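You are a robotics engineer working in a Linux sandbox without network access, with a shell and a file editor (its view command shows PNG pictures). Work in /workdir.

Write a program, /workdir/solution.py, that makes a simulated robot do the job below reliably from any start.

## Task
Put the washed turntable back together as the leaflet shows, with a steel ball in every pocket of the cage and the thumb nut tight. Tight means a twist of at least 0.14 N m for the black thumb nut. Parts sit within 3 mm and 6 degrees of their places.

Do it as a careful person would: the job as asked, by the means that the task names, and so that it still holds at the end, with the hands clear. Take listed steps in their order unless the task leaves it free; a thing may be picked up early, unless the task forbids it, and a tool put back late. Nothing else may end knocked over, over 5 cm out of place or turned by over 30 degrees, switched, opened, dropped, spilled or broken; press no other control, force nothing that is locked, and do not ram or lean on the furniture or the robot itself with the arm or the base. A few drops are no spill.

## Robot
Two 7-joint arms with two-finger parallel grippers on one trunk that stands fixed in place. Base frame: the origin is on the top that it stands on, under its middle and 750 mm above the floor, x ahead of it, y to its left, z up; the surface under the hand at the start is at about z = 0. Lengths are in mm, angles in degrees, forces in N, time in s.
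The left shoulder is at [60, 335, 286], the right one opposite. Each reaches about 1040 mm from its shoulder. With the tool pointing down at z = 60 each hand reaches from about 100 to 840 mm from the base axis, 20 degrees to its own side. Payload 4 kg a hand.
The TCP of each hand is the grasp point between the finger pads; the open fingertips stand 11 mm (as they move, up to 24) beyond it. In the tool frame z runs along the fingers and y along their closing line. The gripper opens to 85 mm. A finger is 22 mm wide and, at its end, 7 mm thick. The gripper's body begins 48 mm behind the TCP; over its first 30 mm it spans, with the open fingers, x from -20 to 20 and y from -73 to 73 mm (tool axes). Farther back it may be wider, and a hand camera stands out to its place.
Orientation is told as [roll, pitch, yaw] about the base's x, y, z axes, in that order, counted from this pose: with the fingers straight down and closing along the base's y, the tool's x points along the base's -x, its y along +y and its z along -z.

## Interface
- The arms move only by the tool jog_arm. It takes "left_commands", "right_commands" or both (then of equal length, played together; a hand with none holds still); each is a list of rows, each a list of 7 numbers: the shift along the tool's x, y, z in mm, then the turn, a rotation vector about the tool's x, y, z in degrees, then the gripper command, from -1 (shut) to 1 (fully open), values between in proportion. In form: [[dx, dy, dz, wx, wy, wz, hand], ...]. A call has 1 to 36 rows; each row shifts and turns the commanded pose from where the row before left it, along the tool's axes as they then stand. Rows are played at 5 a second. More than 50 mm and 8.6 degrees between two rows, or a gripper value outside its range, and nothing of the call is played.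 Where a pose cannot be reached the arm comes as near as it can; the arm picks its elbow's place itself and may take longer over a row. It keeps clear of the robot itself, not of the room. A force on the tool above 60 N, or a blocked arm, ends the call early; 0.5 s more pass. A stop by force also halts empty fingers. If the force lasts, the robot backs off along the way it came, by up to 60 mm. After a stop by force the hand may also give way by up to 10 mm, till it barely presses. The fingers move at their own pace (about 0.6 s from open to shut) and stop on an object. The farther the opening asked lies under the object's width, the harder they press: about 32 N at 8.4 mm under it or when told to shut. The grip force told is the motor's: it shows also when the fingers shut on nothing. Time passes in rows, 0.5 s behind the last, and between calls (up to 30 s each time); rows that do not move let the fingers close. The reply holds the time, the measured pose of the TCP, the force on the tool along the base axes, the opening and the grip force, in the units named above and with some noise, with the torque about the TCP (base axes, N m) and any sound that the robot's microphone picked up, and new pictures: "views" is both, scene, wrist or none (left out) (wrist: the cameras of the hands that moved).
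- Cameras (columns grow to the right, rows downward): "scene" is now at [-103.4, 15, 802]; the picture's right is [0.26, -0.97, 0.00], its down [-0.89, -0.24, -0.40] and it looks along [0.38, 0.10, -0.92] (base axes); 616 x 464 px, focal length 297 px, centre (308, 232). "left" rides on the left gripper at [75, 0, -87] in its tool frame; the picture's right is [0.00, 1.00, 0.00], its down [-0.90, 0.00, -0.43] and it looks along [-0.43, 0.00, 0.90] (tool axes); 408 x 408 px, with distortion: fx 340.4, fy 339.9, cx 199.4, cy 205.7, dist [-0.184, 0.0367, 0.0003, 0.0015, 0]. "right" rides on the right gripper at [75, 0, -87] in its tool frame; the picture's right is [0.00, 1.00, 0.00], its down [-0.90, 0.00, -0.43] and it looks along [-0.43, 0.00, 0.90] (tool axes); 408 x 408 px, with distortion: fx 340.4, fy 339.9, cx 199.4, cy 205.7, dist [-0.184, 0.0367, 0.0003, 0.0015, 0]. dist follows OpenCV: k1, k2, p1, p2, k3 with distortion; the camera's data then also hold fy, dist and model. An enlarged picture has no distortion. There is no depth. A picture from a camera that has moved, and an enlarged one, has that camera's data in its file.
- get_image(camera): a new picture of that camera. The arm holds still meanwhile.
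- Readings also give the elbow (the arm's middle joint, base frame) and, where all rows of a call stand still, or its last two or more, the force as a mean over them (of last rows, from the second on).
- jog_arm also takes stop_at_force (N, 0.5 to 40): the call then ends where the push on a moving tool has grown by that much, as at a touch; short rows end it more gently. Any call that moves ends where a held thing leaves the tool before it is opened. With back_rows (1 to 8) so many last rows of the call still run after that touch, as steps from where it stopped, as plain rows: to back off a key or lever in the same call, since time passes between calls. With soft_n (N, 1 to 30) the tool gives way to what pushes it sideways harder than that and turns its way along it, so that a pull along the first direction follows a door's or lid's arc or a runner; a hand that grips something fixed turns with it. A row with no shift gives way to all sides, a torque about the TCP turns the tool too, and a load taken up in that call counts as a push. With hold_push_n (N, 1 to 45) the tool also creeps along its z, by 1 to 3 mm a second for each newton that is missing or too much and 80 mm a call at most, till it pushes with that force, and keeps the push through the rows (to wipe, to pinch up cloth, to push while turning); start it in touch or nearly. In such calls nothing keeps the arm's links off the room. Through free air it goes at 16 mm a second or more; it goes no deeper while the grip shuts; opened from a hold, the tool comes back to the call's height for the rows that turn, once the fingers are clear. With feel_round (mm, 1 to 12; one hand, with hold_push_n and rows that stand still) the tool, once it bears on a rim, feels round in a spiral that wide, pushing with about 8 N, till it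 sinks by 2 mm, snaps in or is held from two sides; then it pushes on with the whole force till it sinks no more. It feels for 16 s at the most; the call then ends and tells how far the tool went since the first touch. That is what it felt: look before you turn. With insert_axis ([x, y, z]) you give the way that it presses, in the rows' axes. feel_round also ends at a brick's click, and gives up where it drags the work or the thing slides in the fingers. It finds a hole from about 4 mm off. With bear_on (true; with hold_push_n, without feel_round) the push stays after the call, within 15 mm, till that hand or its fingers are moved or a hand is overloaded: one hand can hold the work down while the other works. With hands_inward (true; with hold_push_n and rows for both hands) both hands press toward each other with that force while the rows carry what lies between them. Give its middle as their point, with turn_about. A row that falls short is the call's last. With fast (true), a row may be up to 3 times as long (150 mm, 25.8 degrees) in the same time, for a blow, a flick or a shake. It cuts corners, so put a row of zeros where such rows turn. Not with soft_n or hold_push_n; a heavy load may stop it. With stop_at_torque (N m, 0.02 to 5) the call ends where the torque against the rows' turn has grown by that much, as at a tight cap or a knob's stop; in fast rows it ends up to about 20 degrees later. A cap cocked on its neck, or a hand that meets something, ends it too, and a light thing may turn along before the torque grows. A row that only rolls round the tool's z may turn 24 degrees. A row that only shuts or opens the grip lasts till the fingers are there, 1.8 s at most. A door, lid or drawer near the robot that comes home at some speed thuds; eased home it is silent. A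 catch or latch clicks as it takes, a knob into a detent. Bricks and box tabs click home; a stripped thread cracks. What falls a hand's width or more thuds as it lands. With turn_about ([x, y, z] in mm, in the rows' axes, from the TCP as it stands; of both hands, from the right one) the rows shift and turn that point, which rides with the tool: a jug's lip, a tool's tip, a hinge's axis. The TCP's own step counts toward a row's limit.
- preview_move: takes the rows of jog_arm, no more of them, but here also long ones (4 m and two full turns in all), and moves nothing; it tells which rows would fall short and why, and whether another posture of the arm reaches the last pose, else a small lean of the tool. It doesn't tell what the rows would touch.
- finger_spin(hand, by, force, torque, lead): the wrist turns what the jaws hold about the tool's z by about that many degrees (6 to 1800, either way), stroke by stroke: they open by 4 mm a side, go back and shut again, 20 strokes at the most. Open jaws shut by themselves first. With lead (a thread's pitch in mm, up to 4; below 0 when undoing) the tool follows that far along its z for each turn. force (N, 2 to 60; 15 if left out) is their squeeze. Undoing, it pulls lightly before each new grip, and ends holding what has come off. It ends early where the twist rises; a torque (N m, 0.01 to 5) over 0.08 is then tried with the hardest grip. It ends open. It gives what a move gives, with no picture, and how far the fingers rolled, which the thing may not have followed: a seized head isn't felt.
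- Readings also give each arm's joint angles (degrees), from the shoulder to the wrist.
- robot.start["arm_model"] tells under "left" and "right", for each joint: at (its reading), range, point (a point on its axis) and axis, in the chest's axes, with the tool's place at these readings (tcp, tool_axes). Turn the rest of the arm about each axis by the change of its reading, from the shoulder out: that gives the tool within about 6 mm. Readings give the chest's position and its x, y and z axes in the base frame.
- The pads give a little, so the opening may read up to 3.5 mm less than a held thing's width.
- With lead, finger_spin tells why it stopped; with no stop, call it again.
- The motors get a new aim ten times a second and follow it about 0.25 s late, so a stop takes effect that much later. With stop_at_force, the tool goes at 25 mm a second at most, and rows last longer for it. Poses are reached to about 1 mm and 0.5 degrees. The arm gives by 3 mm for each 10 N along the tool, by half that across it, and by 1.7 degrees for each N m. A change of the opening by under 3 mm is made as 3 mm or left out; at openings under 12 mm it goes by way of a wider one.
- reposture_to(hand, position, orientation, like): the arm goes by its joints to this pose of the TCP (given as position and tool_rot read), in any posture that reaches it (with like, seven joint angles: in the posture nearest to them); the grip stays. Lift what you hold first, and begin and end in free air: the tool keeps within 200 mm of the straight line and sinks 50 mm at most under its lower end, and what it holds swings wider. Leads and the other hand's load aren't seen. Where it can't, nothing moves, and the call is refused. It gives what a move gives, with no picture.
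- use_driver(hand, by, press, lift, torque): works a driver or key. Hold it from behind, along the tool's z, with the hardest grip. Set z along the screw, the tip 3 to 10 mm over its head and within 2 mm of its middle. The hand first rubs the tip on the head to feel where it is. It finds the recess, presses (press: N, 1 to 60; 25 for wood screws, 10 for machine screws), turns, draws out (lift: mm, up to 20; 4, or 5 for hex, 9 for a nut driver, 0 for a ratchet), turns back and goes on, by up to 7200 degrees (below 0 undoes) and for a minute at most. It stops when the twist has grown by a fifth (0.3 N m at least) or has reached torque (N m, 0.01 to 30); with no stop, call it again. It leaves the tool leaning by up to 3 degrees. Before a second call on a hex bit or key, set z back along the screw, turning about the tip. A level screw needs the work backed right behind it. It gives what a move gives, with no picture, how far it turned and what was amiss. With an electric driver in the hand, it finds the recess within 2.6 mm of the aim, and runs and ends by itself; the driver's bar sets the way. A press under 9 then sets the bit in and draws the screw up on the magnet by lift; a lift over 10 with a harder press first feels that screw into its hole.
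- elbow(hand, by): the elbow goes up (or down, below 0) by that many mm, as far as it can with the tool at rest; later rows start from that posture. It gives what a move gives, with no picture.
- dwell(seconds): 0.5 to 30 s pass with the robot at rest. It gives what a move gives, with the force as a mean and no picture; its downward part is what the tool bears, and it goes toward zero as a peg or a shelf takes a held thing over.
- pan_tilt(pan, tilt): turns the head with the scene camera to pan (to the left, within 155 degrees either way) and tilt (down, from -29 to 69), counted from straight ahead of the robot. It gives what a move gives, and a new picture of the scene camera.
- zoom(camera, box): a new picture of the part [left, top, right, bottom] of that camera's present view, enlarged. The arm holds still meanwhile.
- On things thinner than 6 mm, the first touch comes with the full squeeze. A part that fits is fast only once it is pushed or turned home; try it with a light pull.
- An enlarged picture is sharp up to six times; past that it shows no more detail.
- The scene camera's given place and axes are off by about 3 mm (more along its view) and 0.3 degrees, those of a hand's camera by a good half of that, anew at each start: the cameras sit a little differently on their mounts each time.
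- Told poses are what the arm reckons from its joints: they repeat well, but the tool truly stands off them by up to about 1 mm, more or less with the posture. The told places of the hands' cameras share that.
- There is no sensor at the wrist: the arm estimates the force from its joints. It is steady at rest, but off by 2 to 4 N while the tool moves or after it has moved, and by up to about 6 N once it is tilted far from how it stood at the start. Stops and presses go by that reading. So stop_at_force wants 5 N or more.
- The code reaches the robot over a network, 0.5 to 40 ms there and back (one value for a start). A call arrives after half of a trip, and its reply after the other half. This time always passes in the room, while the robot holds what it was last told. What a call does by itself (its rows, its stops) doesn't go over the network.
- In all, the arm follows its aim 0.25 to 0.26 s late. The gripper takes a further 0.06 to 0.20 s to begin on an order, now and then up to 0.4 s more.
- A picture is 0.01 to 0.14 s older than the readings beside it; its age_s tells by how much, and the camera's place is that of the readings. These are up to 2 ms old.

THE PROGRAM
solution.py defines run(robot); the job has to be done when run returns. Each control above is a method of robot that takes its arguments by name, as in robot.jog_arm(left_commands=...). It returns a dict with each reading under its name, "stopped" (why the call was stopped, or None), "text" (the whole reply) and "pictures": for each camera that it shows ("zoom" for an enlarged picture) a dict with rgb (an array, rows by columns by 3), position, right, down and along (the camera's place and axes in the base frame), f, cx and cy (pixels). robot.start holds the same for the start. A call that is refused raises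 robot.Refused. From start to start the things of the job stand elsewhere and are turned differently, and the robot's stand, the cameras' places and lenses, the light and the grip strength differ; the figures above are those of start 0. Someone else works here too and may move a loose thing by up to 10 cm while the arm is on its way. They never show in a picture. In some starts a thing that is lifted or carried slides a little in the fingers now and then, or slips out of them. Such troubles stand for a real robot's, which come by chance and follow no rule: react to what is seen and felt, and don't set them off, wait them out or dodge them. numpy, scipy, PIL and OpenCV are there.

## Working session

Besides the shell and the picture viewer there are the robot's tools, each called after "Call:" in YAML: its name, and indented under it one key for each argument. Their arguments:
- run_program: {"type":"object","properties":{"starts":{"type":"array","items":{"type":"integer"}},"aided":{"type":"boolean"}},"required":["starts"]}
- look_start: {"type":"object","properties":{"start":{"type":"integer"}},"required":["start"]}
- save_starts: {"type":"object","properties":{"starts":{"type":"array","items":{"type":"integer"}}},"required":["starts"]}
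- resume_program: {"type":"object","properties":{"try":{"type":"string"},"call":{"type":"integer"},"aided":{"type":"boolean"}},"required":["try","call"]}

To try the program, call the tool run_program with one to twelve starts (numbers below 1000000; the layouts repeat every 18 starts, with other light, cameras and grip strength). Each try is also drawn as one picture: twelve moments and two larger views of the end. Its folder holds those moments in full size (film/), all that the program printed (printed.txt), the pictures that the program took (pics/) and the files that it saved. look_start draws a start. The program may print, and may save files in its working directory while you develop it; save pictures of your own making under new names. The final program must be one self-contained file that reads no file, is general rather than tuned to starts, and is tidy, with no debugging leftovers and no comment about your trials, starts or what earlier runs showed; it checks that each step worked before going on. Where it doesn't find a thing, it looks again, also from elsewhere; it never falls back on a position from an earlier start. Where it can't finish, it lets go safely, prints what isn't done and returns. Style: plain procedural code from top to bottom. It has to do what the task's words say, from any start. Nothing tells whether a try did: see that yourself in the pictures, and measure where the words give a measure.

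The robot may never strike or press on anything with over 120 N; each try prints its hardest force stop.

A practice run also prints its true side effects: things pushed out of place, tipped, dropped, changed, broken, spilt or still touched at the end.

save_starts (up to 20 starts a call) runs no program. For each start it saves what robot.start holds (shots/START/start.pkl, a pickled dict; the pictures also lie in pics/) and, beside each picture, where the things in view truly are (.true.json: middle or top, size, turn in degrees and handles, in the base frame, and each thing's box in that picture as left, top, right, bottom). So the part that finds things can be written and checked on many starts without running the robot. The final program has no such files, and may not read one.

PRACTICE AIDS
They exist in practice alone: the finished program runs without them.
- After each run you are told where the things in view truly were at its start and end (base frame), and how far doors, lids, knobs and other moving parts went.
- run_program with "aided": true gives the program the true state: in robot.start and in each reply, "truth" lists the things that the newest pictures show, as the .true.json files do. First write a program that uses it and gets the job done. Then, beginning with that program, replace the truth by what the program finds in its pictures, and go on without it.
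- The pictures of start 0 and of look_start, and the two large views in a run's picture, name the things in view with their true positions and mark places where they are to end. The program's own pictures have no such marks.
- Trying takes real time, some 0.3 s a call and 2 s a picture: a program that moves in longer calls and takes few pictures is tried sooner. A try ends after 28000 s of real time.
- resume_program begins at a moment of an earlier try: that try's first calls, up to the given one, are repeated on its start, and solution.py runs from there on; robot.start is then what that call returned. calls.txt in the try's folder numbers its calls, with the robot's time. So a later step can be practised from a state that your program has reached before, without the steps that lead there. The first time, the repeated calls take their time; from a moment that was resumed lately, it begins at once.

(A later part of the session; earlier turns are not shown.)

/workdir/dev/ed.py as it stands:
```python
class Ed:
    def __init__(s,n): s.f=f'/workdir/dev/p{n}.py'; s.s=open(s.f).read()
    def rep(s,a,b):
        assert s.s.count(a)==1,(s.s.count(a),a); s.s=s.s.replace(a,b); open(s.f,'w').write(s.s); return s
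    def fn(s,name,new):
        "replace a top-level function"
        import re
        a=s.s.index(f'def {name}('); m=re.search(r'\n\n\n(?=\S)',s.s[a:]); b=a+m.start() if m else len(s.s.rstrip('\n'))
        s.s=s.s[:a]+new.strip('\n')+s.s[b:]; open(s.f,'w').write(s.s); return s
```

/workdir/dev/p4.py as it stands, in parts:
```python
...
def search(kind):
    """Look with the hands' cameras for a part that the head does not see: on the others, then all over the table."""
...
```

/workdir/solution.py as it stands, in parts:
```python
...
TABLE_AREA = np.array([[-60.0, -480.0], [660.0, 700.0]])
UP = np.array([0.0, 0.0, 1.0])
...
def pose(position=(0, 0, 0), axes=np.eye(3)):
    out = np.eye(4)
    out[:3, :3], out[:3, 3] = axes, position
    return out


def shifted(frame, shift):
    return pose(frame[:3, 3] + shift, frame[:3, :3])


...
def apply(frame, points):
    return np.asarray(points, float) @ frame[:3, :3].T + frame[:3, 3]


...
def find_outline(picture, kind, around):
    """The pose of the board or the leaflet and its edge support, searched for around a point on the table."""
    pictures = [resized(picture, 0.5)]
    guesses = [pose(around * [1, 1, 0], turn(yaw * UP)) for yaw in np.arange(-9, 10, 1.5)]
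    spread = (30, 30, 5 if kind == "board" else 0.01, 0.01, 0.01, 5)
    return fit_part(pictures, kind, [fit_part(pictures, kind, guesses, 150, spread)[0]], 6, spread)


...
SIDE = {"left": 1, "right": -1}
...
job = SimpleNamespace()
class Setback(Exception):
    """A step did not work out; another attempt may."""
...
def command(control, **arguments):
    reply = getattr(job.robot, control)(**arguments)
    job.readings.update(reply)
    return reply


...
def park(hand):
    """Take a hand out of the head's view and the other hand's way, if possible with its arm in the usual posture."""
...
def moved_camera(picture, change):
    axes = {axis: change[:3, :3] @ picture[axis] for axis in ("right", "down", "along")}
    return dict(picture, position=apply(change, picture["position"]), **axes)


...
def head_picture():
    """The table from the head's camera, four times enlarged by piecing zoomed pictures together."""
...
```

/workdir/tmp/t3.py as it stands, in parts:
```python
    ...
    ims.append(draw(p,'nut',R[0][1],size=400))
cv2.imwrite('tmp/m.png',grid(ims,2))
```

```bash
cd /workdir && cat dev/p2.py
```

```text
# ---------------------------------------------------------------- measuring in pictures

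def project(picture, points):
    """Pixel (column, row) of base-frame points, with whole numbers at pixel centres."""
    d = np.asarray(points, float) - picture["position"]
    depth = np.maximum(d @ picture["along"], 1.0)
    x, y = d @ picture["right"] / depth, d @ picture["down"] / depth
    if "dist" in picture:
        k1, k2, p1, p2, k3 = picture["dist"]
        r2 = np.minimum(x * x + y * y, 1.2)
        s = 1 + r2 * (k1 + r2 * (k2 + r2 * k3))
        x, y = (x * s + 2 * p1 * x * y + p2 * (r2 + 2 * x * x),
                y * s + 2 * p2 * x * y + p1 * (r2 + 2 * y * y))
    return np.stack([picture["cx"] - 0.5 + picture["f"] * x,
                     picture["cy"] - 0.5 + picture.get("fy", picture["f"]) * y], -1)


def pixels_per_mm(picture, point):
    return picture["f"] / ((point - picture["position"]) @ picture["along"])


def in_picture(picture, pixels, margin=0):
    size = np.array(picture["rgb"].shape[1::-1])
    return ((pixels >= margin) & (pixels <= size - 1 - margin)).all(-1)


def sample(image, pixels):
    pixels = pixels.astype(np.float32)
    return cv2.remap(image, pixels[..., 0], pixels[..., 1], cv2.INTER_LINEAR,
                     borderMode=cv2.BORDER_REPLICATE)


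def crop(picture, point, radius):
    """The piece of a picture that shows `radius` mm around a point."""
    reach = radius * pixels_per_mm(picture, point) * 1.25
    size = np.array(picture["rgb"].shape[1::-1])
    low = np.clip(project(picture, point) - reach, 0, size - 8).astype(int)
    high = np.clip(project(picture, point) + reach, low + 8, size).astype(int)
    return dict(picture, rgb=picture["rgb"][low[1]:high[1], low[0]:high[0]],
                cx=picture["cx"] - low[0], cy=picture["cy"] - low[1])


def resized(picture, factor):
    method = cv2.INTER_CUBIC if factor > 1 else cv2.INTER_AREA
    return dict(picture, rgb=cv2.resize(picture["rgb"], None, fx=factor, fy=factor, interpolation=method),
                **{key: factor * picture[key] for key in ("f", "cx", "cy")})


def log_colours(rgb):
    return np.log(rgb.astype(np.float32) + 20)


def edge_field(image, blur, floor):
    """Edge direction at twice its angle, as a complex number whose size nears 1 on a clear edge."""
    smooth = cv2.GaussianBlur(image, (0, 0), blur)
    gx = cv2.Sobel(smooth, -1, 1, 0) * (blur / 8)
    gy = cv2.Sobel(smooth, -1, 0, 1) * (blur / 8)
    xx, yy, xy = (gx * gx).sum(2), (gy * gy).sum(2), (gx * gy).sum(2)
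    return (xx - yy + 2j * xy) / (xx + yy + floor ** 2)


def behind_part(points, eye, kind, frame):
    """Which points a part hides from the eye."""
    into = np.linalg.inv(frame)
    start = apply(into, points)
    ray = apply(into, eye) - start
    ray[np.abs(ray) < 1e-9] = 1e-9
    nearest = -(start[:, :2] * ray[:, :2]).sum(1) / (ray[:, :2] ** 2).sum(1)
    hidden = np.zeros(len(points), bool)
    for radius, bottom, top in SOLIDS[kind]:
        a, b = (bottom + 0.3 - start[:, 2]) / ray[:, 2], (top - 0.3 - start[:, 2]) / ray[:, 2]
        low, high = np.maximum(np.minimum(a, b), 0), np.minimum(np.maximum(a, b), 1)
        closest = start[:, :2] + np.clip(nearest, low, high)[:, None] * ray[:, :2]
        hidden |= (low < high) & (np.linalg.norm(closest, axis=1) < radius - 0.15)
    return hidden


def gripper_mask(picture):
    """Where a hand's own fingers stand in the picture of its camera."""
    mask = np.zeros(picture["rgb"].shape[:2], np.uint8)
    if "tool" in picture:
        for low, high in gripper_boxes(picture["gap"])[3:]:
            corners = np.array(np.meshgrid(*zip(low, high))).reshape(3, -1).T
            pixels = np.clip(project(picture, apply(picture["tool"], corners)), -2e4, 2e4)
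            cv2.fillConvexPoly(mask, cv2.convexHull(pixels.astype(np.int32)), 1)
    return mask


def model_edges(kind, frame, eye):
    """Points on a part's edges, and next to each a second point along the same edge."""
    def circle(radius, middle, count):
        angle = np.arange(count)[:, None] * 2 * np.pi / count + [0, 0.01]
        return np.stack([np.cos(angle), np.sin(angle), 0 * angle], -1) * radius + middle

    if kind in OUTLINES:
        corners = np.array(OUTLINES[kind], float)
        share = (np.linspace(0.03, 0.97, 40)[:, None] + [0, 0.001])[..., None]
        sides = [a + share * (b - a) for a, b in zip(corners, np.roll(corners, 1, 0))]
        if kind == "board":  # where a side faces the eye, the outline is that side's lower edge
            seen_from = apply(np.linalg.inv(frame), eye)[:2]
            for side in sides:
                middle = side.mean((0, 1))[:2]
                side[..., 2] *= (seen_from - middle) @ middle < 0
        return apply(frame, np.concatenate(sides))
    if "ball" in kind:  # its outline and, unless the fingers shade it, the horizon that it mirrors
        middle = frame[:3, 3] + BALL_RADIUS * frame[:3, 2]
        facing = pose(middle, swing(UP, unit(eye - middle)))
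        horizon = middle + BALL_RADIUS * unit(facing[:3, 2] + unit(circle(1, -0.1 * UP, 90)))
        outline = apply(facing, circle(BALL_RADIUS - 0.06, 0, 90))
        return np.concatenate([outline, horizon]) if kind == "ball" else outline
    circles = [circle(r, h * UP, int(np.clip(5 * r, 40, 110))) for r, h in RIMS[kind]]
    if kind == "cage":
        circles += [circle(POCKET_RADIUS, pocket + 6 * UP, 24) for pocket in pockets_of(np.eye(4))]
    return apply(frame, np.concatenate(circles))


def visible_edges(view, kind, frame, others):
    """Pixels and normals of a part's edges, and which of them the picture can show."""
    eye = view["position"]
    points = model_edges(kind, frame, eye)
    pixels = project(view, points)
    along = unit(pixels[:, 1] - pixels[:, 0])
    pixels = pixels[:, 0]
    shown = in_picture(view, pixels, 3) & (sample(view["mask"], pixels[None])[0] == 0)
    for other, place in list(others) + ([(kind, frame)] if kind in RIMS else []):
        shown &= ~behind_part(points[:, 0], eye, other, place)
    return pixels, along[:, ::-1] * [1, -1], shown


def nearest_edges(image, pixels, normals, span):
    """The offset of the clearest edge along each normal, and its strength."""
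    steps = np.linspace(-span, span, 33)
    line = pixels[:, None] + steps[None, :, None] * normals[:, None]
    along = (normals[:, ::-1] * [1, -1])[:, None]
    profile = sum(sample(image, line + k * along) for k in (-3, -1.5, 0, 1.5, 3)) / 5
    strength = np.linalg.norm(np.gradient(profile, steps, axis=1), axis=2)
    best = (strength * np.exp(-(steps / span) ** 2)).argmax(1).clip(1, len(steps) - 2)
    before, peak, after = (strength[np.arange(len(best)), best + k] for k in (-1, 0, 1))
    between = (0.5 * (before - after) / np.minimum(before - 2 * peak + after, -1e-9)).clip(-1, 1)
    return steps[best] + between * (steps[1] - steps[0]), peak


def nudged(frame, change):
    return pose(frame[:3, 3] + change[:3], turn(change[3:]) @ frame[:3, :3])


def prepare(picture, kind, point):
    """A picture together with the filtered images that fitting this kind of part needs."""
    image = log_colours(picture["rgb"])
    if kind in OUTLINES:
        image, slack = (image - image.mean(2, keepdims=True)) / 2, 3.0
    else:
        slack = 0.15 + SOLIDS[kind][0][0] / 100
    blur = max(1.0, slack * pixels_per_mm(picture, point))
    return dict(picture, mask=gripper_mask(picture), blur=blur, smooth=cv2.GaussianBlur(image, (0, 0), 0.9),
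                coarse=edge_field(image, blur, 0.02), fine=edge_field(image, max(1.2, blur / 2), 0.012))


def refine_pose(views, kind, start, spread, others):
    """Pull a model onto the pictures' edges; `spread` is how far from `start` it may plausibly lie."""
    frame = start
    for width in (3, 3, 2, 2, 1, 1, 0, 0):
        terms = []
        for view in views:
            pixels, normals, shown = visible_edges(view, kind, frame, others)
            if shown.sum() < 12:
                return frame
            span = max(2.5, width * view["blur"])
            pixels, normals = pixels[shown], normals[shown]
            offsets, strength = nearest_edges(view["smooth"], pixels, normals, span)
            moved = [project(view, model_edges(kind, nudged(frame, 0.01 * e), view["position"])[shown, 0])
                     for e in np.eye(6)]
            slopes = np.stack([((m - pixels) * normals).sum(1) / 0.01 for m in moved], 1)
            terms.append(np.c_[np.c_[slopes, offsets] / (span / 5), np.minimum(strength / 0.01, 1)])
        terms = np.concatenate(terms)
        slopes, offsets, trust = terms[:, :6], terms[:, 6], terms[:, 7]
        astray = np.r_[frame[:3, 3] - start[:3, 3], turn_of(frame[:3, :3] @ start[:3, :3].T)]
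        change = np.zeros(6)
        for _ in range(6):
            weight = trust / (1 + (offsets - slopes @ change) ** 2) ** 2 / 9
            change = np.linalg.solve(slopes.T * weight @ slopes + np.diag(spread ** -2.0),
                                     slopes.T * weight @ offsets - astray * spread ** -2.0)
        frame = nudged(frame, change)
    return frame


def support_of(views, field, kind, frame, others, shifts=np.zeros((1, 3))):
    """For each shift of a model, how well the pictures' edges agree with it (1 at best)."""
    total = np.zeros(len(shifts))
    for view in views:
        _, normals, shown = visible_edges(view, kind, frame, others)
        if shown.sum() >= 24:
            points = model_edges(kind, frame, view["position"])[shown, 0]
            at = np.rint(project(view, points + shifts[:, None])).astype(int)
            rows, columns = view[field].shape
            found = view[field][at[..., 1].clip(0, rows - 1), at[..., 0].clip(0, columns - 1)]
            total += (found * (normals[shown] @ [1, -1j]) ** 2).real.mean(1)
    return total / len(views)


def fit_part(pictures, kind, guesses, search, spread, others=()):
    """The pose that explains the pictures best, within `search` mm of a guess, and its edge support."""
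    views = [prepare(picture, kind, guesses[0][:3, 3]) for picture in pictures]
    step = min(view["blur"] / pixels_per_mm(view, guesses[0][:3, 3]) for view in views) * 1.3
    steps = np.arange(-int(search / step), int(search / step) + 1) * step
    shifts = np.stack(np.meshgrid(steps, steps, [0]), -1).reshape(-1, 3)
    starts = []
    for guess in guesses:
        support = support_of(views, "coarse", kind, guess, others, shifts)
        starts.append((support.max(), shifted(guess, shifts[support.argmax()])))
    fits = [refine_pose(views, kind, start, np.array(spread, float), others)
            for _, start in sorted(starts, key=lambda s: -s[0])[:4]]
    supports = [support_of(views, "fine", kind, frame, others)[0] for frame in fits]
    return fits[int(np.argmax(supports))], float(max(supports))


def lying_guesses(kind, eye, seen_at, levels, tilts):
    """Ways in which a part whose top was seen at this point may lie with its lowest edge on one of the levels."""
    height, guesses = top_of(kind, np.eye(4))[2], []
    for level, tilt in product(levels, tilts):
        for azimuth in range(0, 360, 30) if tilt else [0]:
            axes = turn(tilt * heading(azimuth))
            rise = SOLIDS[kind][0][0] * np.sin(np.radians(tilt)) + height * axes[2, 2]
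            top = eye + (seen_at - eye) * (level + rise - eye[2]) / (seen_at[2] - eye[2])
            guesses += [pose(top - height * axes[:, 2], axes @ turn(spin * UP))
                        for spin in (range(0, 60, 10) if kind == "cage" else [0])]
    return guesses


def fit_slant(picture, kind, frame, others=()):
    """Fit nut or collar anew: their tops fit under many slants, and only the true one brings the lower edge in line."""
    guesses = [pose(top_of(kind, frame), turn([x, y, 0])) @ pose(-top_of(kind, np.eye(4)))
               for x, y in product(range(-48, 49, 4), repeat=2) if np.hypot(x, y) < 50]
    return fit_part([picture], kind, guesses + [frame], 0.8, (3, 3, 1.5, 5, 5, 0.01), others)


def fit_lying(pictures, kind, seen_at, levels, others):
    """The pose of a loose part and its edge support; it counts as flat unless a slant fits better."""
    eye, spin = pictures[0]["position"], 20 if kind == "cage" else 0.01
    frame, support = fit_part(pictures, kind, lying_guesses(kind, eye, seen_at, levels, [0]), 4,
                              (20, 20, 0.3, 0.1, 0.1, spin), others)
    if kind == "ball":
        return frame, support
    small = kind in ("collar", "nut")
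    tilts = (12, 25, 38) if small else (8, 18) if kind in ("cage", "hub") else ()
    aslant, better = fit_part(pictures, kind, lying_guesses(kind, eye, seen_at, levels, tilts) + [frame], 4,
                              (20, 20, 4, 15, 15, spin), others)
    if small:
        aslant, better = fit_slant(pictures[-1], kind, aslant, others)
    if better > support + 0.03 and tilt_of(aslant) > (5 if small else 1.5):
        return aslant, better
    return frame, support


def fit_plate(picture, guesses, search, others=()):
    """Like fit_part, for a plate whose slant is unsure: its rim is sought from coarse to fine."""
    for resolution, slack in ((0.25, 3), (0.6, 2), (3, 1)):  # in pixels to the millimetre
        middle = top_of("plate", guesses[0])
        piece = resized(crop(picture, middle, 110 + search), min(1, resolution / pixels_per_mm(picture, middle)))
        frame, support = fit_part([piece], "plate", guesses, search, slack * np.array([8, 8, 5, 4, 4, 0.01]), others)
        guesses, search = [frame], 3 * slack
    return frame, support
```

```bash
cd /workdir && cat dev/p3.py
```

```text
# ---------------------------------------------------------------- finding things in a picture

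LEAST_CERTAINTY = {"foot": 0.62, "plate": 0.65, "hub": 0.65, "cage": 0.65, "nut": 0.65, "collar": 0.66, "ball": 0.48}


def top_view(picture, height):
    """The picture redrawn on a level plane at 1 mm a pixel: log colours, where it is valid, its corner."""
    low, high = TABLE_AREA
    if "tool" in picture:
        low, high = np.maximum(low, picture["tool"][:2, 3] - 260), np.minimum(high, picture["tool"][:2, 3] + 260)
    x, y = np.meshgrid(np.arange(low[0], high[0]), np.arange(low[1], high[1]))
    pixels = project(picture, np.stack([x, y, np.full_like(x, height)], -1))
    valid = in_picture(picture, pixels, 1) & (sample(gripper_mask(picture), pixels) == 0)
    return log_colours(sample(picture["rgb"], pixels)), valid, low


def ring_kernel(inner, outer):
    steps = np.arange(-int(outer), int(outer) + 1)
    distance = np.hypot(*np.meshgrid(steps, steps))
    return ((distance >= inner) & (distance <= outer)).astype(np.uint8)


def ring_mean(image, inner, outer):
    kernel = ring_kernel(inner, outer).astype(np.float32)
    return cv2.filter2D(image, -1, kernel / kernel.sum())


def circle_evidence(field, radius):
    """At each pixel, how well the edges around it follow a circle of this radius (1 at best)."""
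    steps = np.arange(-int(radius) - 3, int(radius) + 4)
    offset = steps[None] + 1j * steps[:, None]
    weight = np.exp(-(np.abs(offset) - radius) ** 2)
    kernel = (weight / weight.sum() * np.exp(2j * np.angle(offset))).astype(np.complex64)
    field = field.astype(np.complex64)
    return cv2.filter2D(field.real, -1, kernel.real) + cv2.filter2D(field.imag, -1, kernel.imag)


def likeness(kind, image, valid):
    """At each pixel of a top view, how much it looks like the middle of this part's top edge."""
    radius = BALL_RADIUS if kind == "ball" else RIMS[kind][0][0]
    field = edge_field(image, 0.7 + radius / 35, 0.04) * valid
    outline = circle_evidence(field, radius)
    red, blue = image[..., 0], image[..., 2]
    if kind == "ball":
        pale = image.min(2)
        around = (ring_mean(pale, 11, 16) + cv2.dilate(ring_mean(pale, 0, 3), ring_kernel(13, 14))) / 2
        shine = cv2.dilate(cv2.GaussianBlur(pale, (0, 0), 1), ring_kernel(0, 4)) - around
        grey = ring_mean(blue - red, 0, 4) > -0.4
        return grey * (np.clip(ring_mean(pale, 0, 5) - around, 0, 0.35) + np.clip(shine, 0, 0.7) / 2) \
            * (0.6 + outline)
    if kind == "collar":
        lighter = ring_mean(red, 7.5, 11) - ring_mean(red, 15, 19)
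        yellow = ring_mean(red - blue, 7.5, 11) - np.maximum(ring_mean(red - blue, 15, 19), 0.3)
        brass = (lighter > -0.5) & ((yellow > 0.1) | (lighter - ring_mean(red, 0, 4) + ring_mean(red, 15, 19) > 0.3))
        return brass * (outline + circle_evidence(field, 6.8)) / 2
    if kind == "nut":
        dull = (ring_mean(red, 6, 12) - ring_mean(red, 18, 22) < 0.4) & (ring_mean(red - blue, 6, 12) < 0.5)
        return dull * (outline + circle_evidence(field, 4.3)) / 2
    blueness = ring_mean(blue - red, 0.7 * radius, 0.95 * radius)
    return outline * {"foot": blueness > 0.15, "hub": blueness > 0.15, "cage": blueness < -0.35,
                      "plate": np.abs(blueness) < 0.4}[kind]


def behind_leaflet(points, eye, leaflet):
    """Which points lie in the leaflet's part of the view."""
    corners = apply(leaflet, np.array(OUTLINES["leaflet"], float))
    sides = np.cross(corners - eye, np.roll(corners, 1, 0) - eye)
    inside = (points - eye) @ sides.T
    return (inside > 0).all(1) | (inside < 0).all(1)


def find_parts(picture, kind, others, leaflet=None, near=None, count=1, levels=GROUND):
    """Up to `count` parts of a kind as (pose, certainty), the surest first; `others` are known parts."""
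    height = np.mean(levels) + top_of(kind, np.eye(4))[2]
    image, valid, corner = top_view(picture, height)
    score = likeness(kind, image, valid) * valid
    holes = [pocket for other, frame in others if other == "cage" for pocket in pockets_of(frame)]
    for hole in holes:  # an empty pocket looks much like a ball
        cv2.circle(score, np.rint(hole[:2] - corner).astype(int).tolist(), round(POCKET_RADIUS), 0, -1)
    rows, columns = np.nonzero((score == maximum_filter(score, 13)) & (score > 0.25))
    order = np.argsort(-score[rows, columns])
    rows, columns = rows[order], columns[order]
    points = np.c_[columns + corner[0], rows + corner[1], np.full(len(rows), height)]
    free = np.ones(len(points), bool)
    for other, frame in others:
        free &= ~behind_part(points, picture["position"], other, frame)
        for radius, bottom, top in SOLIDS[other]:
            if frame[2, 3] + bottom < height and frame[2, 3] + top > min(levels) + 2:
                free &= np.linalg.norm(points[:, :2] - frame[:2, 3], axis=1) > radius + 2
    if leaflet is not None:
        free &= ~behind_leaflet(points, picture["position"], leaflet)
    if near is not None:
        free &= np.linalg.norm(points[:, :2] - near[0][:2], axis=1) < near[1]
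    found = []
    for point, like in list(zip(points[free], score[rows, columns][free]))[:count + 3]:
        piece = crop(picture, point, radius_of(kind) + 18)
        frame, support = fit_lying([piece], kind, point, levels, others)
        if all(apart(frame, pose(hole)) > 7 for hole in holes):
            found.append((frame, (support + like) / 2))
    return sorted([f for f in found if f[1] > LEAST_CERTAINTY[kind]], key=lambda f: -f[1])[:count]


def find_tipped_plate(picture, foot, others):
    """Like find_parts, for a plate that has tipped, leans on something or sits askew on the foot."""
    starts = [((x, y, BOARD_TOP), (12, 24, 35), 125)
              for x, y in product(*(np.arange(low + 120, high, 240) for low, high in TABLE_AREA.T))]
    found = []
    for place, tilts, search in starts + [(foot[:3, 3] + 45 * UP, (4, 14, 28), 60)]:
        guesses = [pose(place + tilt / 2 * UP, turn(tilt * heading(azimuth)))
                   for tilt, azimuth in product(tilts, range(0, 360, 15))]
        frame, support = fit_plate(picture, guesses, search, others)
        edge_on = frame[:3, 2] @ unit(picture["position"] - frame[:3, 3]) < 0.2
        if support > 0.8 and not edge_on and -20 < frame[2, 3] < 120 and tilt_of(frame) < 50:
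            found.append((frame, support))
    return sorted(found, key=lambda f: -f[1])[:1]


def find_outline(picture, kind, around):
    """The pose of the board or the leaflet and its edge support, searched for around a point on the table."""
    pictures = [resized(picture, 0.5)]
    guesses = [pose(around * [1, 1, 0], turn(yaw * UP)) for yaw in np.arange(-9, 10, 1.5)]
    spread = (30, 30, 5 if kind == "board" else 0.01, 0.01, 0.01, 5)
    return fit_part(pictures, kind, [fit_part(pictures, kind, guesses, 150, spread)[0]], 6, spread)


def yellowness(picture, frame, radii):
    """How yellow a picture is on circles around a pose's origin, by radius and angle."""
    rings = np.array(radii)[:, None, None] * [heading(angle) for angle in range(0, 360, 10)]
    colours = log_colours(sample(picture["rgb"], project(picture, apply(frame, rings))))
    return colours[..., 0] - colours[..., 2]


def pocket_filled(picture, pocket):
    """Whether a ball sits in a pocket: its edge mirrors the yellow cage, which narrows the grey patch there."""
    middle, radii = pocket + BALL_RADIUS * UP, np.arange(0.5, 12, 0.5)
    rings = yellowness(picture, pose(middle, swing(UP, unit(picture["position"] - middle))), radii)
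    grey, cage = np.median(rings[radii <= 3]), np.median(rings[radii >= 10])
    patch = np.median(radii[np.argmax(rings > grey + 0.35 * (cage - grey), 0)])
    return cage - grey > 0.3 and 4.5 < patch < 7.25
```

```bash
cd /workdir && cat > /tmp/e.py <<'EOF'
import sys; sys.path.insert(0,'dev')
from ed import Ed
e=Ed(4)
e.rep('''def head_picture():
    """The table from the head's camera, four times enlarged by piecing zoomed pictures together."""
    whole = command("pan_tilt", pan=10, tilt=62)["pictures"]["scene"]''','''def head_picture(pan=10):
    """The table from the head's camera, four times enlarged by piecing zoomed pictures together."""
    whole = command("pan_tilt", pan=pan, tilt=62)["pictures"]["scene"]''')
e.rep('''def survey():
    """Find the foot and all loose parts anew, and the first time the board and the leaflet as well."""
    for hand in SIDE:
        park(hand)
    picture = head_picture()
    if job.board is None:
        board, support = find_outline(picture, "board", np.r_[TABLE_AREA.mean(0), 0])
        if support < 0.4:
            raise Setback("the board is not in sight")
        job.head_error = -board[2, 3] * UP
        picture, job.board = moved_camera(picture, pose(job.head_error)), shifted(board, job.head_error)
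        job.leaflet = find_outline(picture, "leaflet", apply(job.board, [200, 0, 0]))[0]
''','''def first_look():
    """Find the board and the leaflet, if need be with the head turned another way; gives the picture."""
    for pan in (10, -5, 25):
        picture = head_picture(pan)
        board, support = find_outline(picture, "board", np.r_[TABLE_AREA.mean(0), 0])
        if support > 0.4:
            job.head_error = -board[2, 3] * UP
            picture, job.board = moved_camera(picture, pose(job.head_error)), shifted(board, job.head_error)
            job.leaflet = find_outline(picture, "leaflet", apply(job.board, [200, 0, 0]))[0]
            return picture
    raise Setback("the board is not in sight")


def survey():
    """Find the foot and all loose parts anew."""
    for hand in SIDE:
        park(hand)
    picture = first_look() if job.board is None else head_picture()
''')
EOF
python3 /tmp/e.py && python3 dev/build.py final && python3 -m pyflakes solution.py 2>/dev/null; grep -n -i -E "open\(|pickle|truth|debug|trial|start [0-9]|todo|import " solution.py; grep -n "print(" solution.py; wc -l solution.py; md5sum solution.py; cp solution.py dev/final_v1.py
```

```text
built 1549 lines; long: []
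6:import heapq
7:from itertools import product
8:from types import SimpleNamespace
10:import cv2
11:import numpy as np
12:from scipy.ndimage import maximum_filter
13:from scipy.optimize import least_squares
14:from scipy.spatial.transform import Rotation
1519:            print("Setback:", reason)
1536:            print("Setback:", reason)
1543:        print(f"The turntable is together, and the nut stands a twist of {TIGHT_TWIST} N m.")
1548:        print(f"Stopped, as {reason}. Not done: {', '.join(steps)}.")
1549 solution.py
00acc38e2717c2e3be8b339b87b5725f  solution.py
```

Call:
run_program:
  starts: [68,69,70,71,72,73,74,75]

```text
start 68: the program ran to its end; ended at 747 s after 533 calls; force stops 0; side effects: none; picture: runs/034_start68/film.png
truly, at the start (base frame, mm): turntable foot middle [356.0, 144.0, 54.0], turned -90.0 degrees; yellow ball cage middle [201.0, 343.0, 17.0], turned -166.0 degrees; steel ball middle [411.0, -150.0, 18.0], turned -124.0 degrees; steel ball middle [204.0, -189.0, 18.0], turned 44.0 degrees; steel ball middle [331.0, -18.0, 18.0], turned -117.0 degrees; steel ball middle [423.0, -73.0, 18.0], turned -45.0 degrees; turntable hub middle [421.0, -16.0, 22.0], turned -90.0 degrees; brass collar middle [247.0, -166.0, 14.0], turned 95.0 degrees; white turntable plate middle [352.0, 518.0, 37.0], turned 179.0 degrees; black thumb nut middle [539.0, -150.0, 7.0], turned -34.0 degrees; turntable leaflet middle [628.0, 131.0, 133.0], turned -90.0 degrees; turntable ware board middle [356.0, 144.0, 6.0], turned -90.0 degrees
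truly, at the end (base frame, mm): turntable foot middle [356.0, 144.0, 54.0], turned -90.0 degrees; steel ball middle [349.0, 113.0, 44.0], turned -173.0 degrees; steel ball middle [363.0, 176.0, 44.0], turned -56.0 degrees; turntable hub middle [356.0, 145.0, 64.0], turned -86.0 degrees; white turntable plate middle [356.0, 145.0, 85.0], turned -148.0 degrees; black thumb nut middle [356.0, 144.0, 92.0], turned -29.0 degrees
The turntable is together, and the nut stands a twist of 0.2 N m.

start 69: the program ran to its end; ended at 817 s after 617 calls; force stops 0; side effects: none; picture: runs/034_start69/film.png
truly, at the start (base frame, mm): turntable foot middle [346.0, 49.0, 54.0], turned -90.0 degrees; yellow ball cage middle [198.0, 289.0, 17.0], turned 54.0 degrees; steel ball middle [275.0, -200.0, 18.0], turned 29.0 degrees; steel ball middle [435.0, -289.0, 18.0], turned -70.0 degrees; steel ball middle [504.0, -192.0, 18.0], turned -114.0 degrees; steel ball middle [357.0, -287.0, 18.0], turned -170.0 degrees; turntable hub middle [411.0, -112.0, 22.0], turned -90.0 degrees; brass collar middle [324.0, -170.0, 14.0], turned 177.0 degrees; white turntable plate middle [391.0, 405.0, 37.0], turned 88.0 degrees; black thumb nut middle [452.0, -239.0, 17.0], turned -95.0 degrees; turntable leaflet middle [620.0, 30.0, 133.0], turned -90.0 degrees; turntable ware board middle [346.0, 49.0, 6.0], turned -90.0 degrees
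truly, at the end (base frame, mm): turntable foot middle [346.0, 49.0, 54.0], turned -90.0 degrees; steel ball middle [314.0, 41.0, 44.0], turned 16.0 degrees; turntable hub middle [346.0, 48.0, 64.0], turned -85.0 degrees; brass collar middle [346.0, 48.0, 80.0], turned -179.0 degrees; white turntable plate middle [346.0, 48.0, 85.0], turned 123.0 degrees; black thumb nut middle [346.0, 49.0, 92.0], turned -90.0 degrees
The turntable is together, and the nut stands a twist of 0.2 N m.

start 70: the program ran to its end; ended at 767 s after 526 calls; force stops 0; side effects: none; picture: runs/034_start70/film.png
truly, at the start (base frame, mm): turntable foot middle [369.0, 200.0, 54.0], turned 112.0 degrees; yellow ball cage middle [209.0, 311.0, 17.0], turned 7.0 degrees; steel ball middle [538.0, -118.0, 8.0], turned 21.0 degrees; steel ball middle [382.0, -191.0, 18.0], turned -179.0 degrees; turntable hub middle [370.0, 21.0, 22.0], turned -90.0 degrees; brass collar middle [405.0, -117.0, 14.0], turned 123.0 degrees; white turntable plate middle [378.0, 517.0, 37.0], turned -151.0 degrees; black thumb nut middle [273.0, -150.0, 17.0], turned 81.0 degrees; turntable leaflet middle [620.0, 130.0, 133.0], turned -90.0 degrees; turntable ware board middle [356.0, 144.0, 6.0], turned -90.0 degrees
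truly, at the end (base frame, mm): turntable foot middle [369.0, 200.0, 54.0], turned 112.0 degrees; steel ball middle [340.0, 186.0, 44.0], turned -147.0 degrees; turntable hub middle [369.0, 200.0, 64.0], turned -86.0 degrees; white turntable plate middle [368.0, 200.0, 85.0], turned -116.0 degrees
The turntable is together, and the nut stands a twist of 0.2 N m.

start 71: the program ran to its end; ended at 729 s after 516 calls; force stops 0; side effects: none; picture: runs/034_start71/film.png
truly, at the start (base frame, mm): turntable foot middle [389.0, 194.0, 54.0], turned -24.0 degrees; yellow ball cage middle [202.0, 300.0, 17.0], turned -66.0 degrees; steel ball middle [409.0, -106.0, 18.0], turned 37.0 degrees; steel ball middle [271.0, -121.0, 18.0], turned -77.0 degrees; steel ball middle [511.0, -131.0, 18.0], turned -29.0 degrees; turntable hub middle [366.0, 19.0, 22.0], turned 161.0 degrees; brass collar middle [313.0, -207.0, 14.0], turned -141.0 degrees; white turntable plate middle [334.0, 508.0, 37.0], turned 22.0 degrees; black thumb nut middle [232.0, -127.0, 17.0], turned 84.0 degrees; turntable leaflet middle [620.0, 130.0, 133.0], turned -90.0 degrees; turntable ware board middle [356.0, 144.0, 6.0], turned -90.0 degrees
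truly, at the end (base frame, mm): turntable foot middle [389.0, 194.0, 54.0], turned -24.0 degrees; turntable hub middle [388.0, 195.0, 64.0], turned 166.0 degrees; white turntable plate middle [389.0, 194.0, 85.0], turned 56.0 degrees
The turntable is together, and the nut stands a twist of 0.2 N m.

start 72: the program ran to its end; ended at 762 s after 534 calls; force stops 0; side effects: none; picture: runs/034_start72/film.png
truly, at the start (base frame, mm): turntable foot middle [356.0, 44.0, 54.0], turned -90.0 degrees; yellow ball cage middle [415.0, 243.0, 17.0], turned -109.0 degrees; steel ball middle [466.0, 47.0, 18.0], turned -172.0 degrees; steel ball middle [489.0, -235.0, 18.0], turned 29.0 degrees; steel ball middle [200.0, -171.0, 18.0], turned -102.0 degrees; turntable hub middle [440.0, -138.0, 22.0], turned -71.0 degrees; brass collar middle [52.0, -116.0, 4.0], turned -177.0 degrees; white turntable plate middle [426.0, 429.0, 37.0], turned -95.0 degrees; black thumb nut middle [325.0, -283.0, 17.0], turned -138.0 degrees; turntable leaflet middle [620.0, 30.0, 133.0], turned -90.0 degrees; turntable ware board middle [356.0, 44.0, 6.0], turned -90.0 degrees
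truly, at the end (base frame, mm): turntable foot middle [356.0, 44.0, 54.0], turned -90.0 degrees; yellow ball cage middle [356.0, 44.0, 43.0], turned -114.0 degrees; steel ball middle [375.0, 18.0, 44.0], turned 164.0 degrees; turntable hub middle [356.0, 44.0, 64.0], turned -67.0 degrees; white turntable plate middle [356.0, 44.0, 85.0], turned -61.0 degrees
The turntable is together, and the nut stands a twist of 0.2 N m.

start 73: the program ran to its end; ended at 718 s after 516 calls; force stops 0; side effects: none; picture: runs/034_start73/film.png
truly, at the start (base frame, mm): turntable foot middle [356.0, 144.0, 54.0], turned -90.0 degrees; yellow ball cage middle [243.0, 342.0, 17.0], turned 178.0 degrees; steel ball middle [289.0, -189.0, 18.0], turned 5.0 degrees; steel ball middle [483.0, -131.0, 18.0], turned 127.0 degrees; steel ball middle [432.0, -94.0, 18.0], turned -165.0 degrees; steel ball middle [324.0, -181.0, 18.0], turned -60.0 degrees; turntable hub middle [427.0, -3.0, 22.0], turned -111.0 degrees; brass collar middle [138.0, 69.0, 4.0], turned 128.0 degrees; white turntable plate middle [443.0, 501.0, 37.0], turned 12.0 degrees; black thumb nut middle [541.0, -124.0, 7.0], turned -50.0 degrees; turntable leaflet middle [620.0, 130.0, 133.0], turned -90.0 degrees; turntable ware board middle [356.0, 144.0, 6.0], turned -90.0 degrees
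truly, at the end (base frame, mm): turntable foot middle [356.0, 144.0, 54.0], turned -90.0 degrees; white turntable plate middle [356.0, 144.0, 85.0], turned 50.0 degrees
The turntable is together, and the nut stands a twist of 0.2 N m.

start 74: the program ran to its end; ended at 743 s after 528 calls; force stops 0; side effects: none; picture: runs/034_start74/film.png
truly, at the start (base frame, mm): turntable foot middle [393.0, 167.0, 54.0], turned 167.0 degrees; yellow ball cage middle [168.0, 230.0, 14.0], turned -177.0 degrees; steel ball middle [357.0, -207.0, 18.0], turned 132.0 degrees; steel ball middle [503.0, -149.0, 18.0], turned -39.0 degrees; steel ball middle [245.0, 147.0, 18.0], turned 127.0 degrees; steel ball middle [472.0, -186.0, 18.0], turned -114.0 degrees; turntable hub middle [412.0, -32.0, 22.0], turned -80.0 degrees; brass collar middle [255.0, -128.0, 14.0], turned 45.0 degrees; white turntable plate middle [368.0, 408.0, 37.0], turned 21.0 degrees; black thumb nut middle [158.0, -37.0, 7.0], turned -79.0 degrees; turntable ware board middle [356.0, 144.0, 6.0], turned -90.0 degrees; turntable leaflet middle [620.0, 130.0, 133.0], turned -90.0 degrees
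truly, at the end (base frame, mm): turntable foot middle [393.0, 167.0, 54.0], turned 167.0 degrees; white turntable plate middle [393.0, 168.0, 85.0], turned 56.0 degrees
The turntable is together, and the nut stands a twist of 0.2 N m.

start 75: the program ran to its end; ended at 767 s after 527 calls; force stops 0; side effects: none; picture: runs/034_start75/film.png
truly, at the start (base frame, mm): turntable foot middle [356.0, 144.0, 54.0], turned -90.0 degrees; yellow ball cage middle [192.0, 345.0, 17.0], turned -85.0 degrees; steel ball middle [469.0, 272.0, 18.0], turned 41.0 degrees; steel ball middle [334.0, -159.0, 18.0], turned 20.0 degrees; steel ball middle [426.0, 310.0, 18.0], turned 28.0 degrees; steel ball middle [422.0, -171.0, 18.0], turned -145.0 degrees; turntable hub middle [315.0, -23.0, 24.0], turned 120.0 degrees; brass collar middle [283.0, -132.0, 14.0], turned -123.0 degrees; white turntable plate middle [464.0, 498.0, 37.0], turned -67.0 degrees; black thumb nut middle [257.0, -193.0, 17.0], turned -30.0 degrees; turntable leaflet middle [620.0, 130.0, 133.0], turned -90.0 degrees; turntable ware board middle [356.0, 144.0, 6.0], turned -90.0 degrees
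truly, at the end (base frame, mm): turntable foot middle [356.0, 144.0, 54.0], turned -90.0 degrees; steel ball middle [331.0, 125.0, 44.0], turned 34.0 degrees; steel ball middle [381.0, 165.0, 44.0], turned 23.0 degrees; turntable hub middle [355.0, 144.0, 64.0], turned 125.0 degrees; white turntable plate middle [356.0, 144.0, 85.0], turned -23.0 degrees
The turntable is together, and the nut stands a twist of 0.2 N m.
```

```bash
cd /workdir; ls runs/034_start68/pics | head -8; ls runs/034_start68/pics | wc -l; ls runs/034_start68/film; cat > dev/check.py <<'EOF'
# check.py NNN : per try the last view of the open cage, the last view of the nut, and the end
import sys,glob,re,cv2,numpy as np
cols=[]
for d in sorted(glob.glob(f'runs/{sys.argv[1]}_start*')):
    pics=sorted(glob.glob(d+'/pics/*zoom*.png'),key=lambda f:int(re.search(r'/(\d+)_[^/]*$',f).group(1)))
    ims=[(f,cv2.imread(f)) for f in pics]; ims=[(f,i) for f,i in ims if i.shape[0]==i.shape[1]]
    def frac(i):
        l=np.log(i.astype(np.float32)+20); y=l[...,2]-l[...,0]; return (y>.55).mean(),(y<-.25).mean()
    cage=[i for f,i in ims if frac(i)[0]>.3 and frac(i)[1]>.12][-1]
    nut=[i for f,i in ims if frac(i)[1]>.25 and (i[150:260,150:260].max(2)<100).mean()>.35][-1]
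    end=cv2.imread(sorted(glob.glob(d+'/film/*.png'))[-1]); h,w=end.shape[:2]; end=end[int(.12*h):int(.72*h),int(.5*w-.3*h):int(.5*w+.3*h)]
    col=np.vstack([cv2.resize(i,(190,190),interpolation=cv2.INTER_AREA) for i in (cage,nut,end)])
    cv2.putText(col,d[14:],(2,14),0,.5,(255,0,255),2); cols.append(col)
cv2.imwrite('tmp/m.png',np.hstack(cols))
EOF
python3 dev/check.py 034
```

```text
000_left.json
000_left.png
000_right.json
000_right.png
000_scene.json
000_scene.png
006_scene.json
006_scene.png
238
00_0s.png
01_36s.png
02_67s.png
03_96s.png
04_119s.png
05_150s.png
06_201s.png
07_250s.png
08_309s.png
09_386s.png
10_631s.png
11_747s.png
```

View /workdir/tmp/m.png

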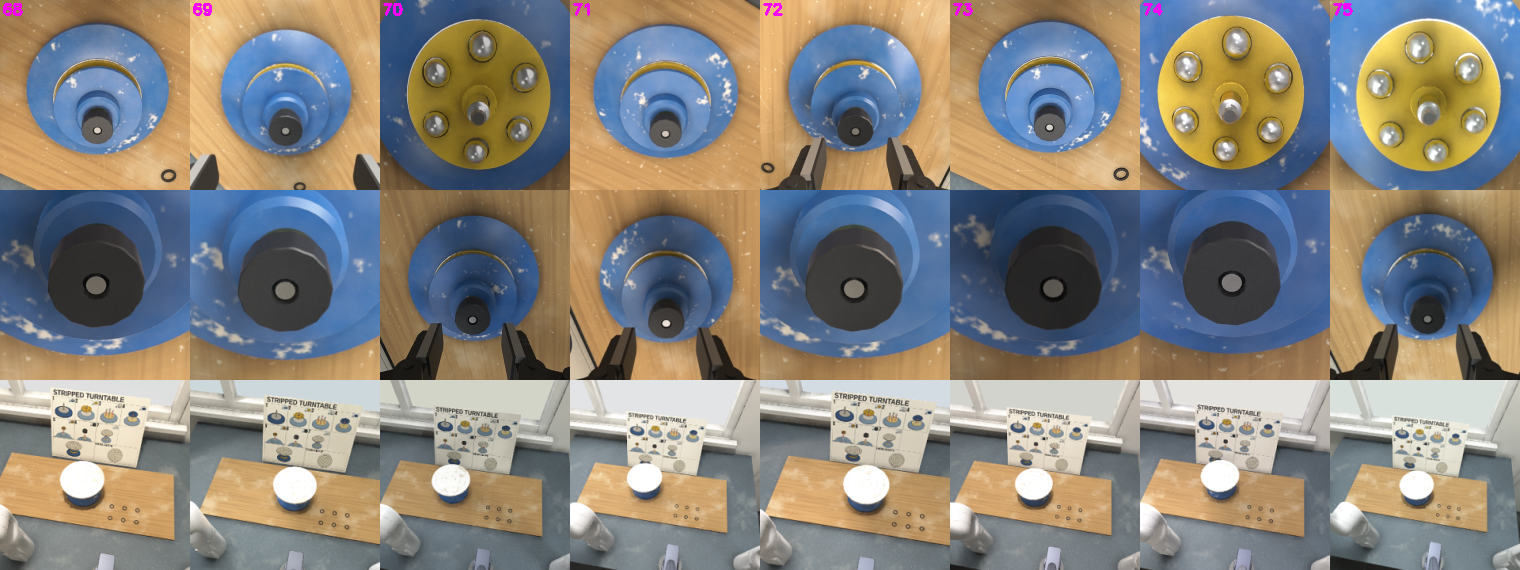

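```bash
cd /workdir && python3 - <<'EOF'
s=open('dev/check.py').read()
s=s.replace("if frac(i)[0]>.3 and frac(i)[1]>.12]","if frac(i[90:320,90:320])[0]>.6 and frac(i)[1]>.25]")
open('dev/check.py','w').write(s)
EOF
python3 dev/check.py 034; md5sum solution.py
```

```text
00acc38e2717c2e3be8b339b87b5725f  solution.py
```

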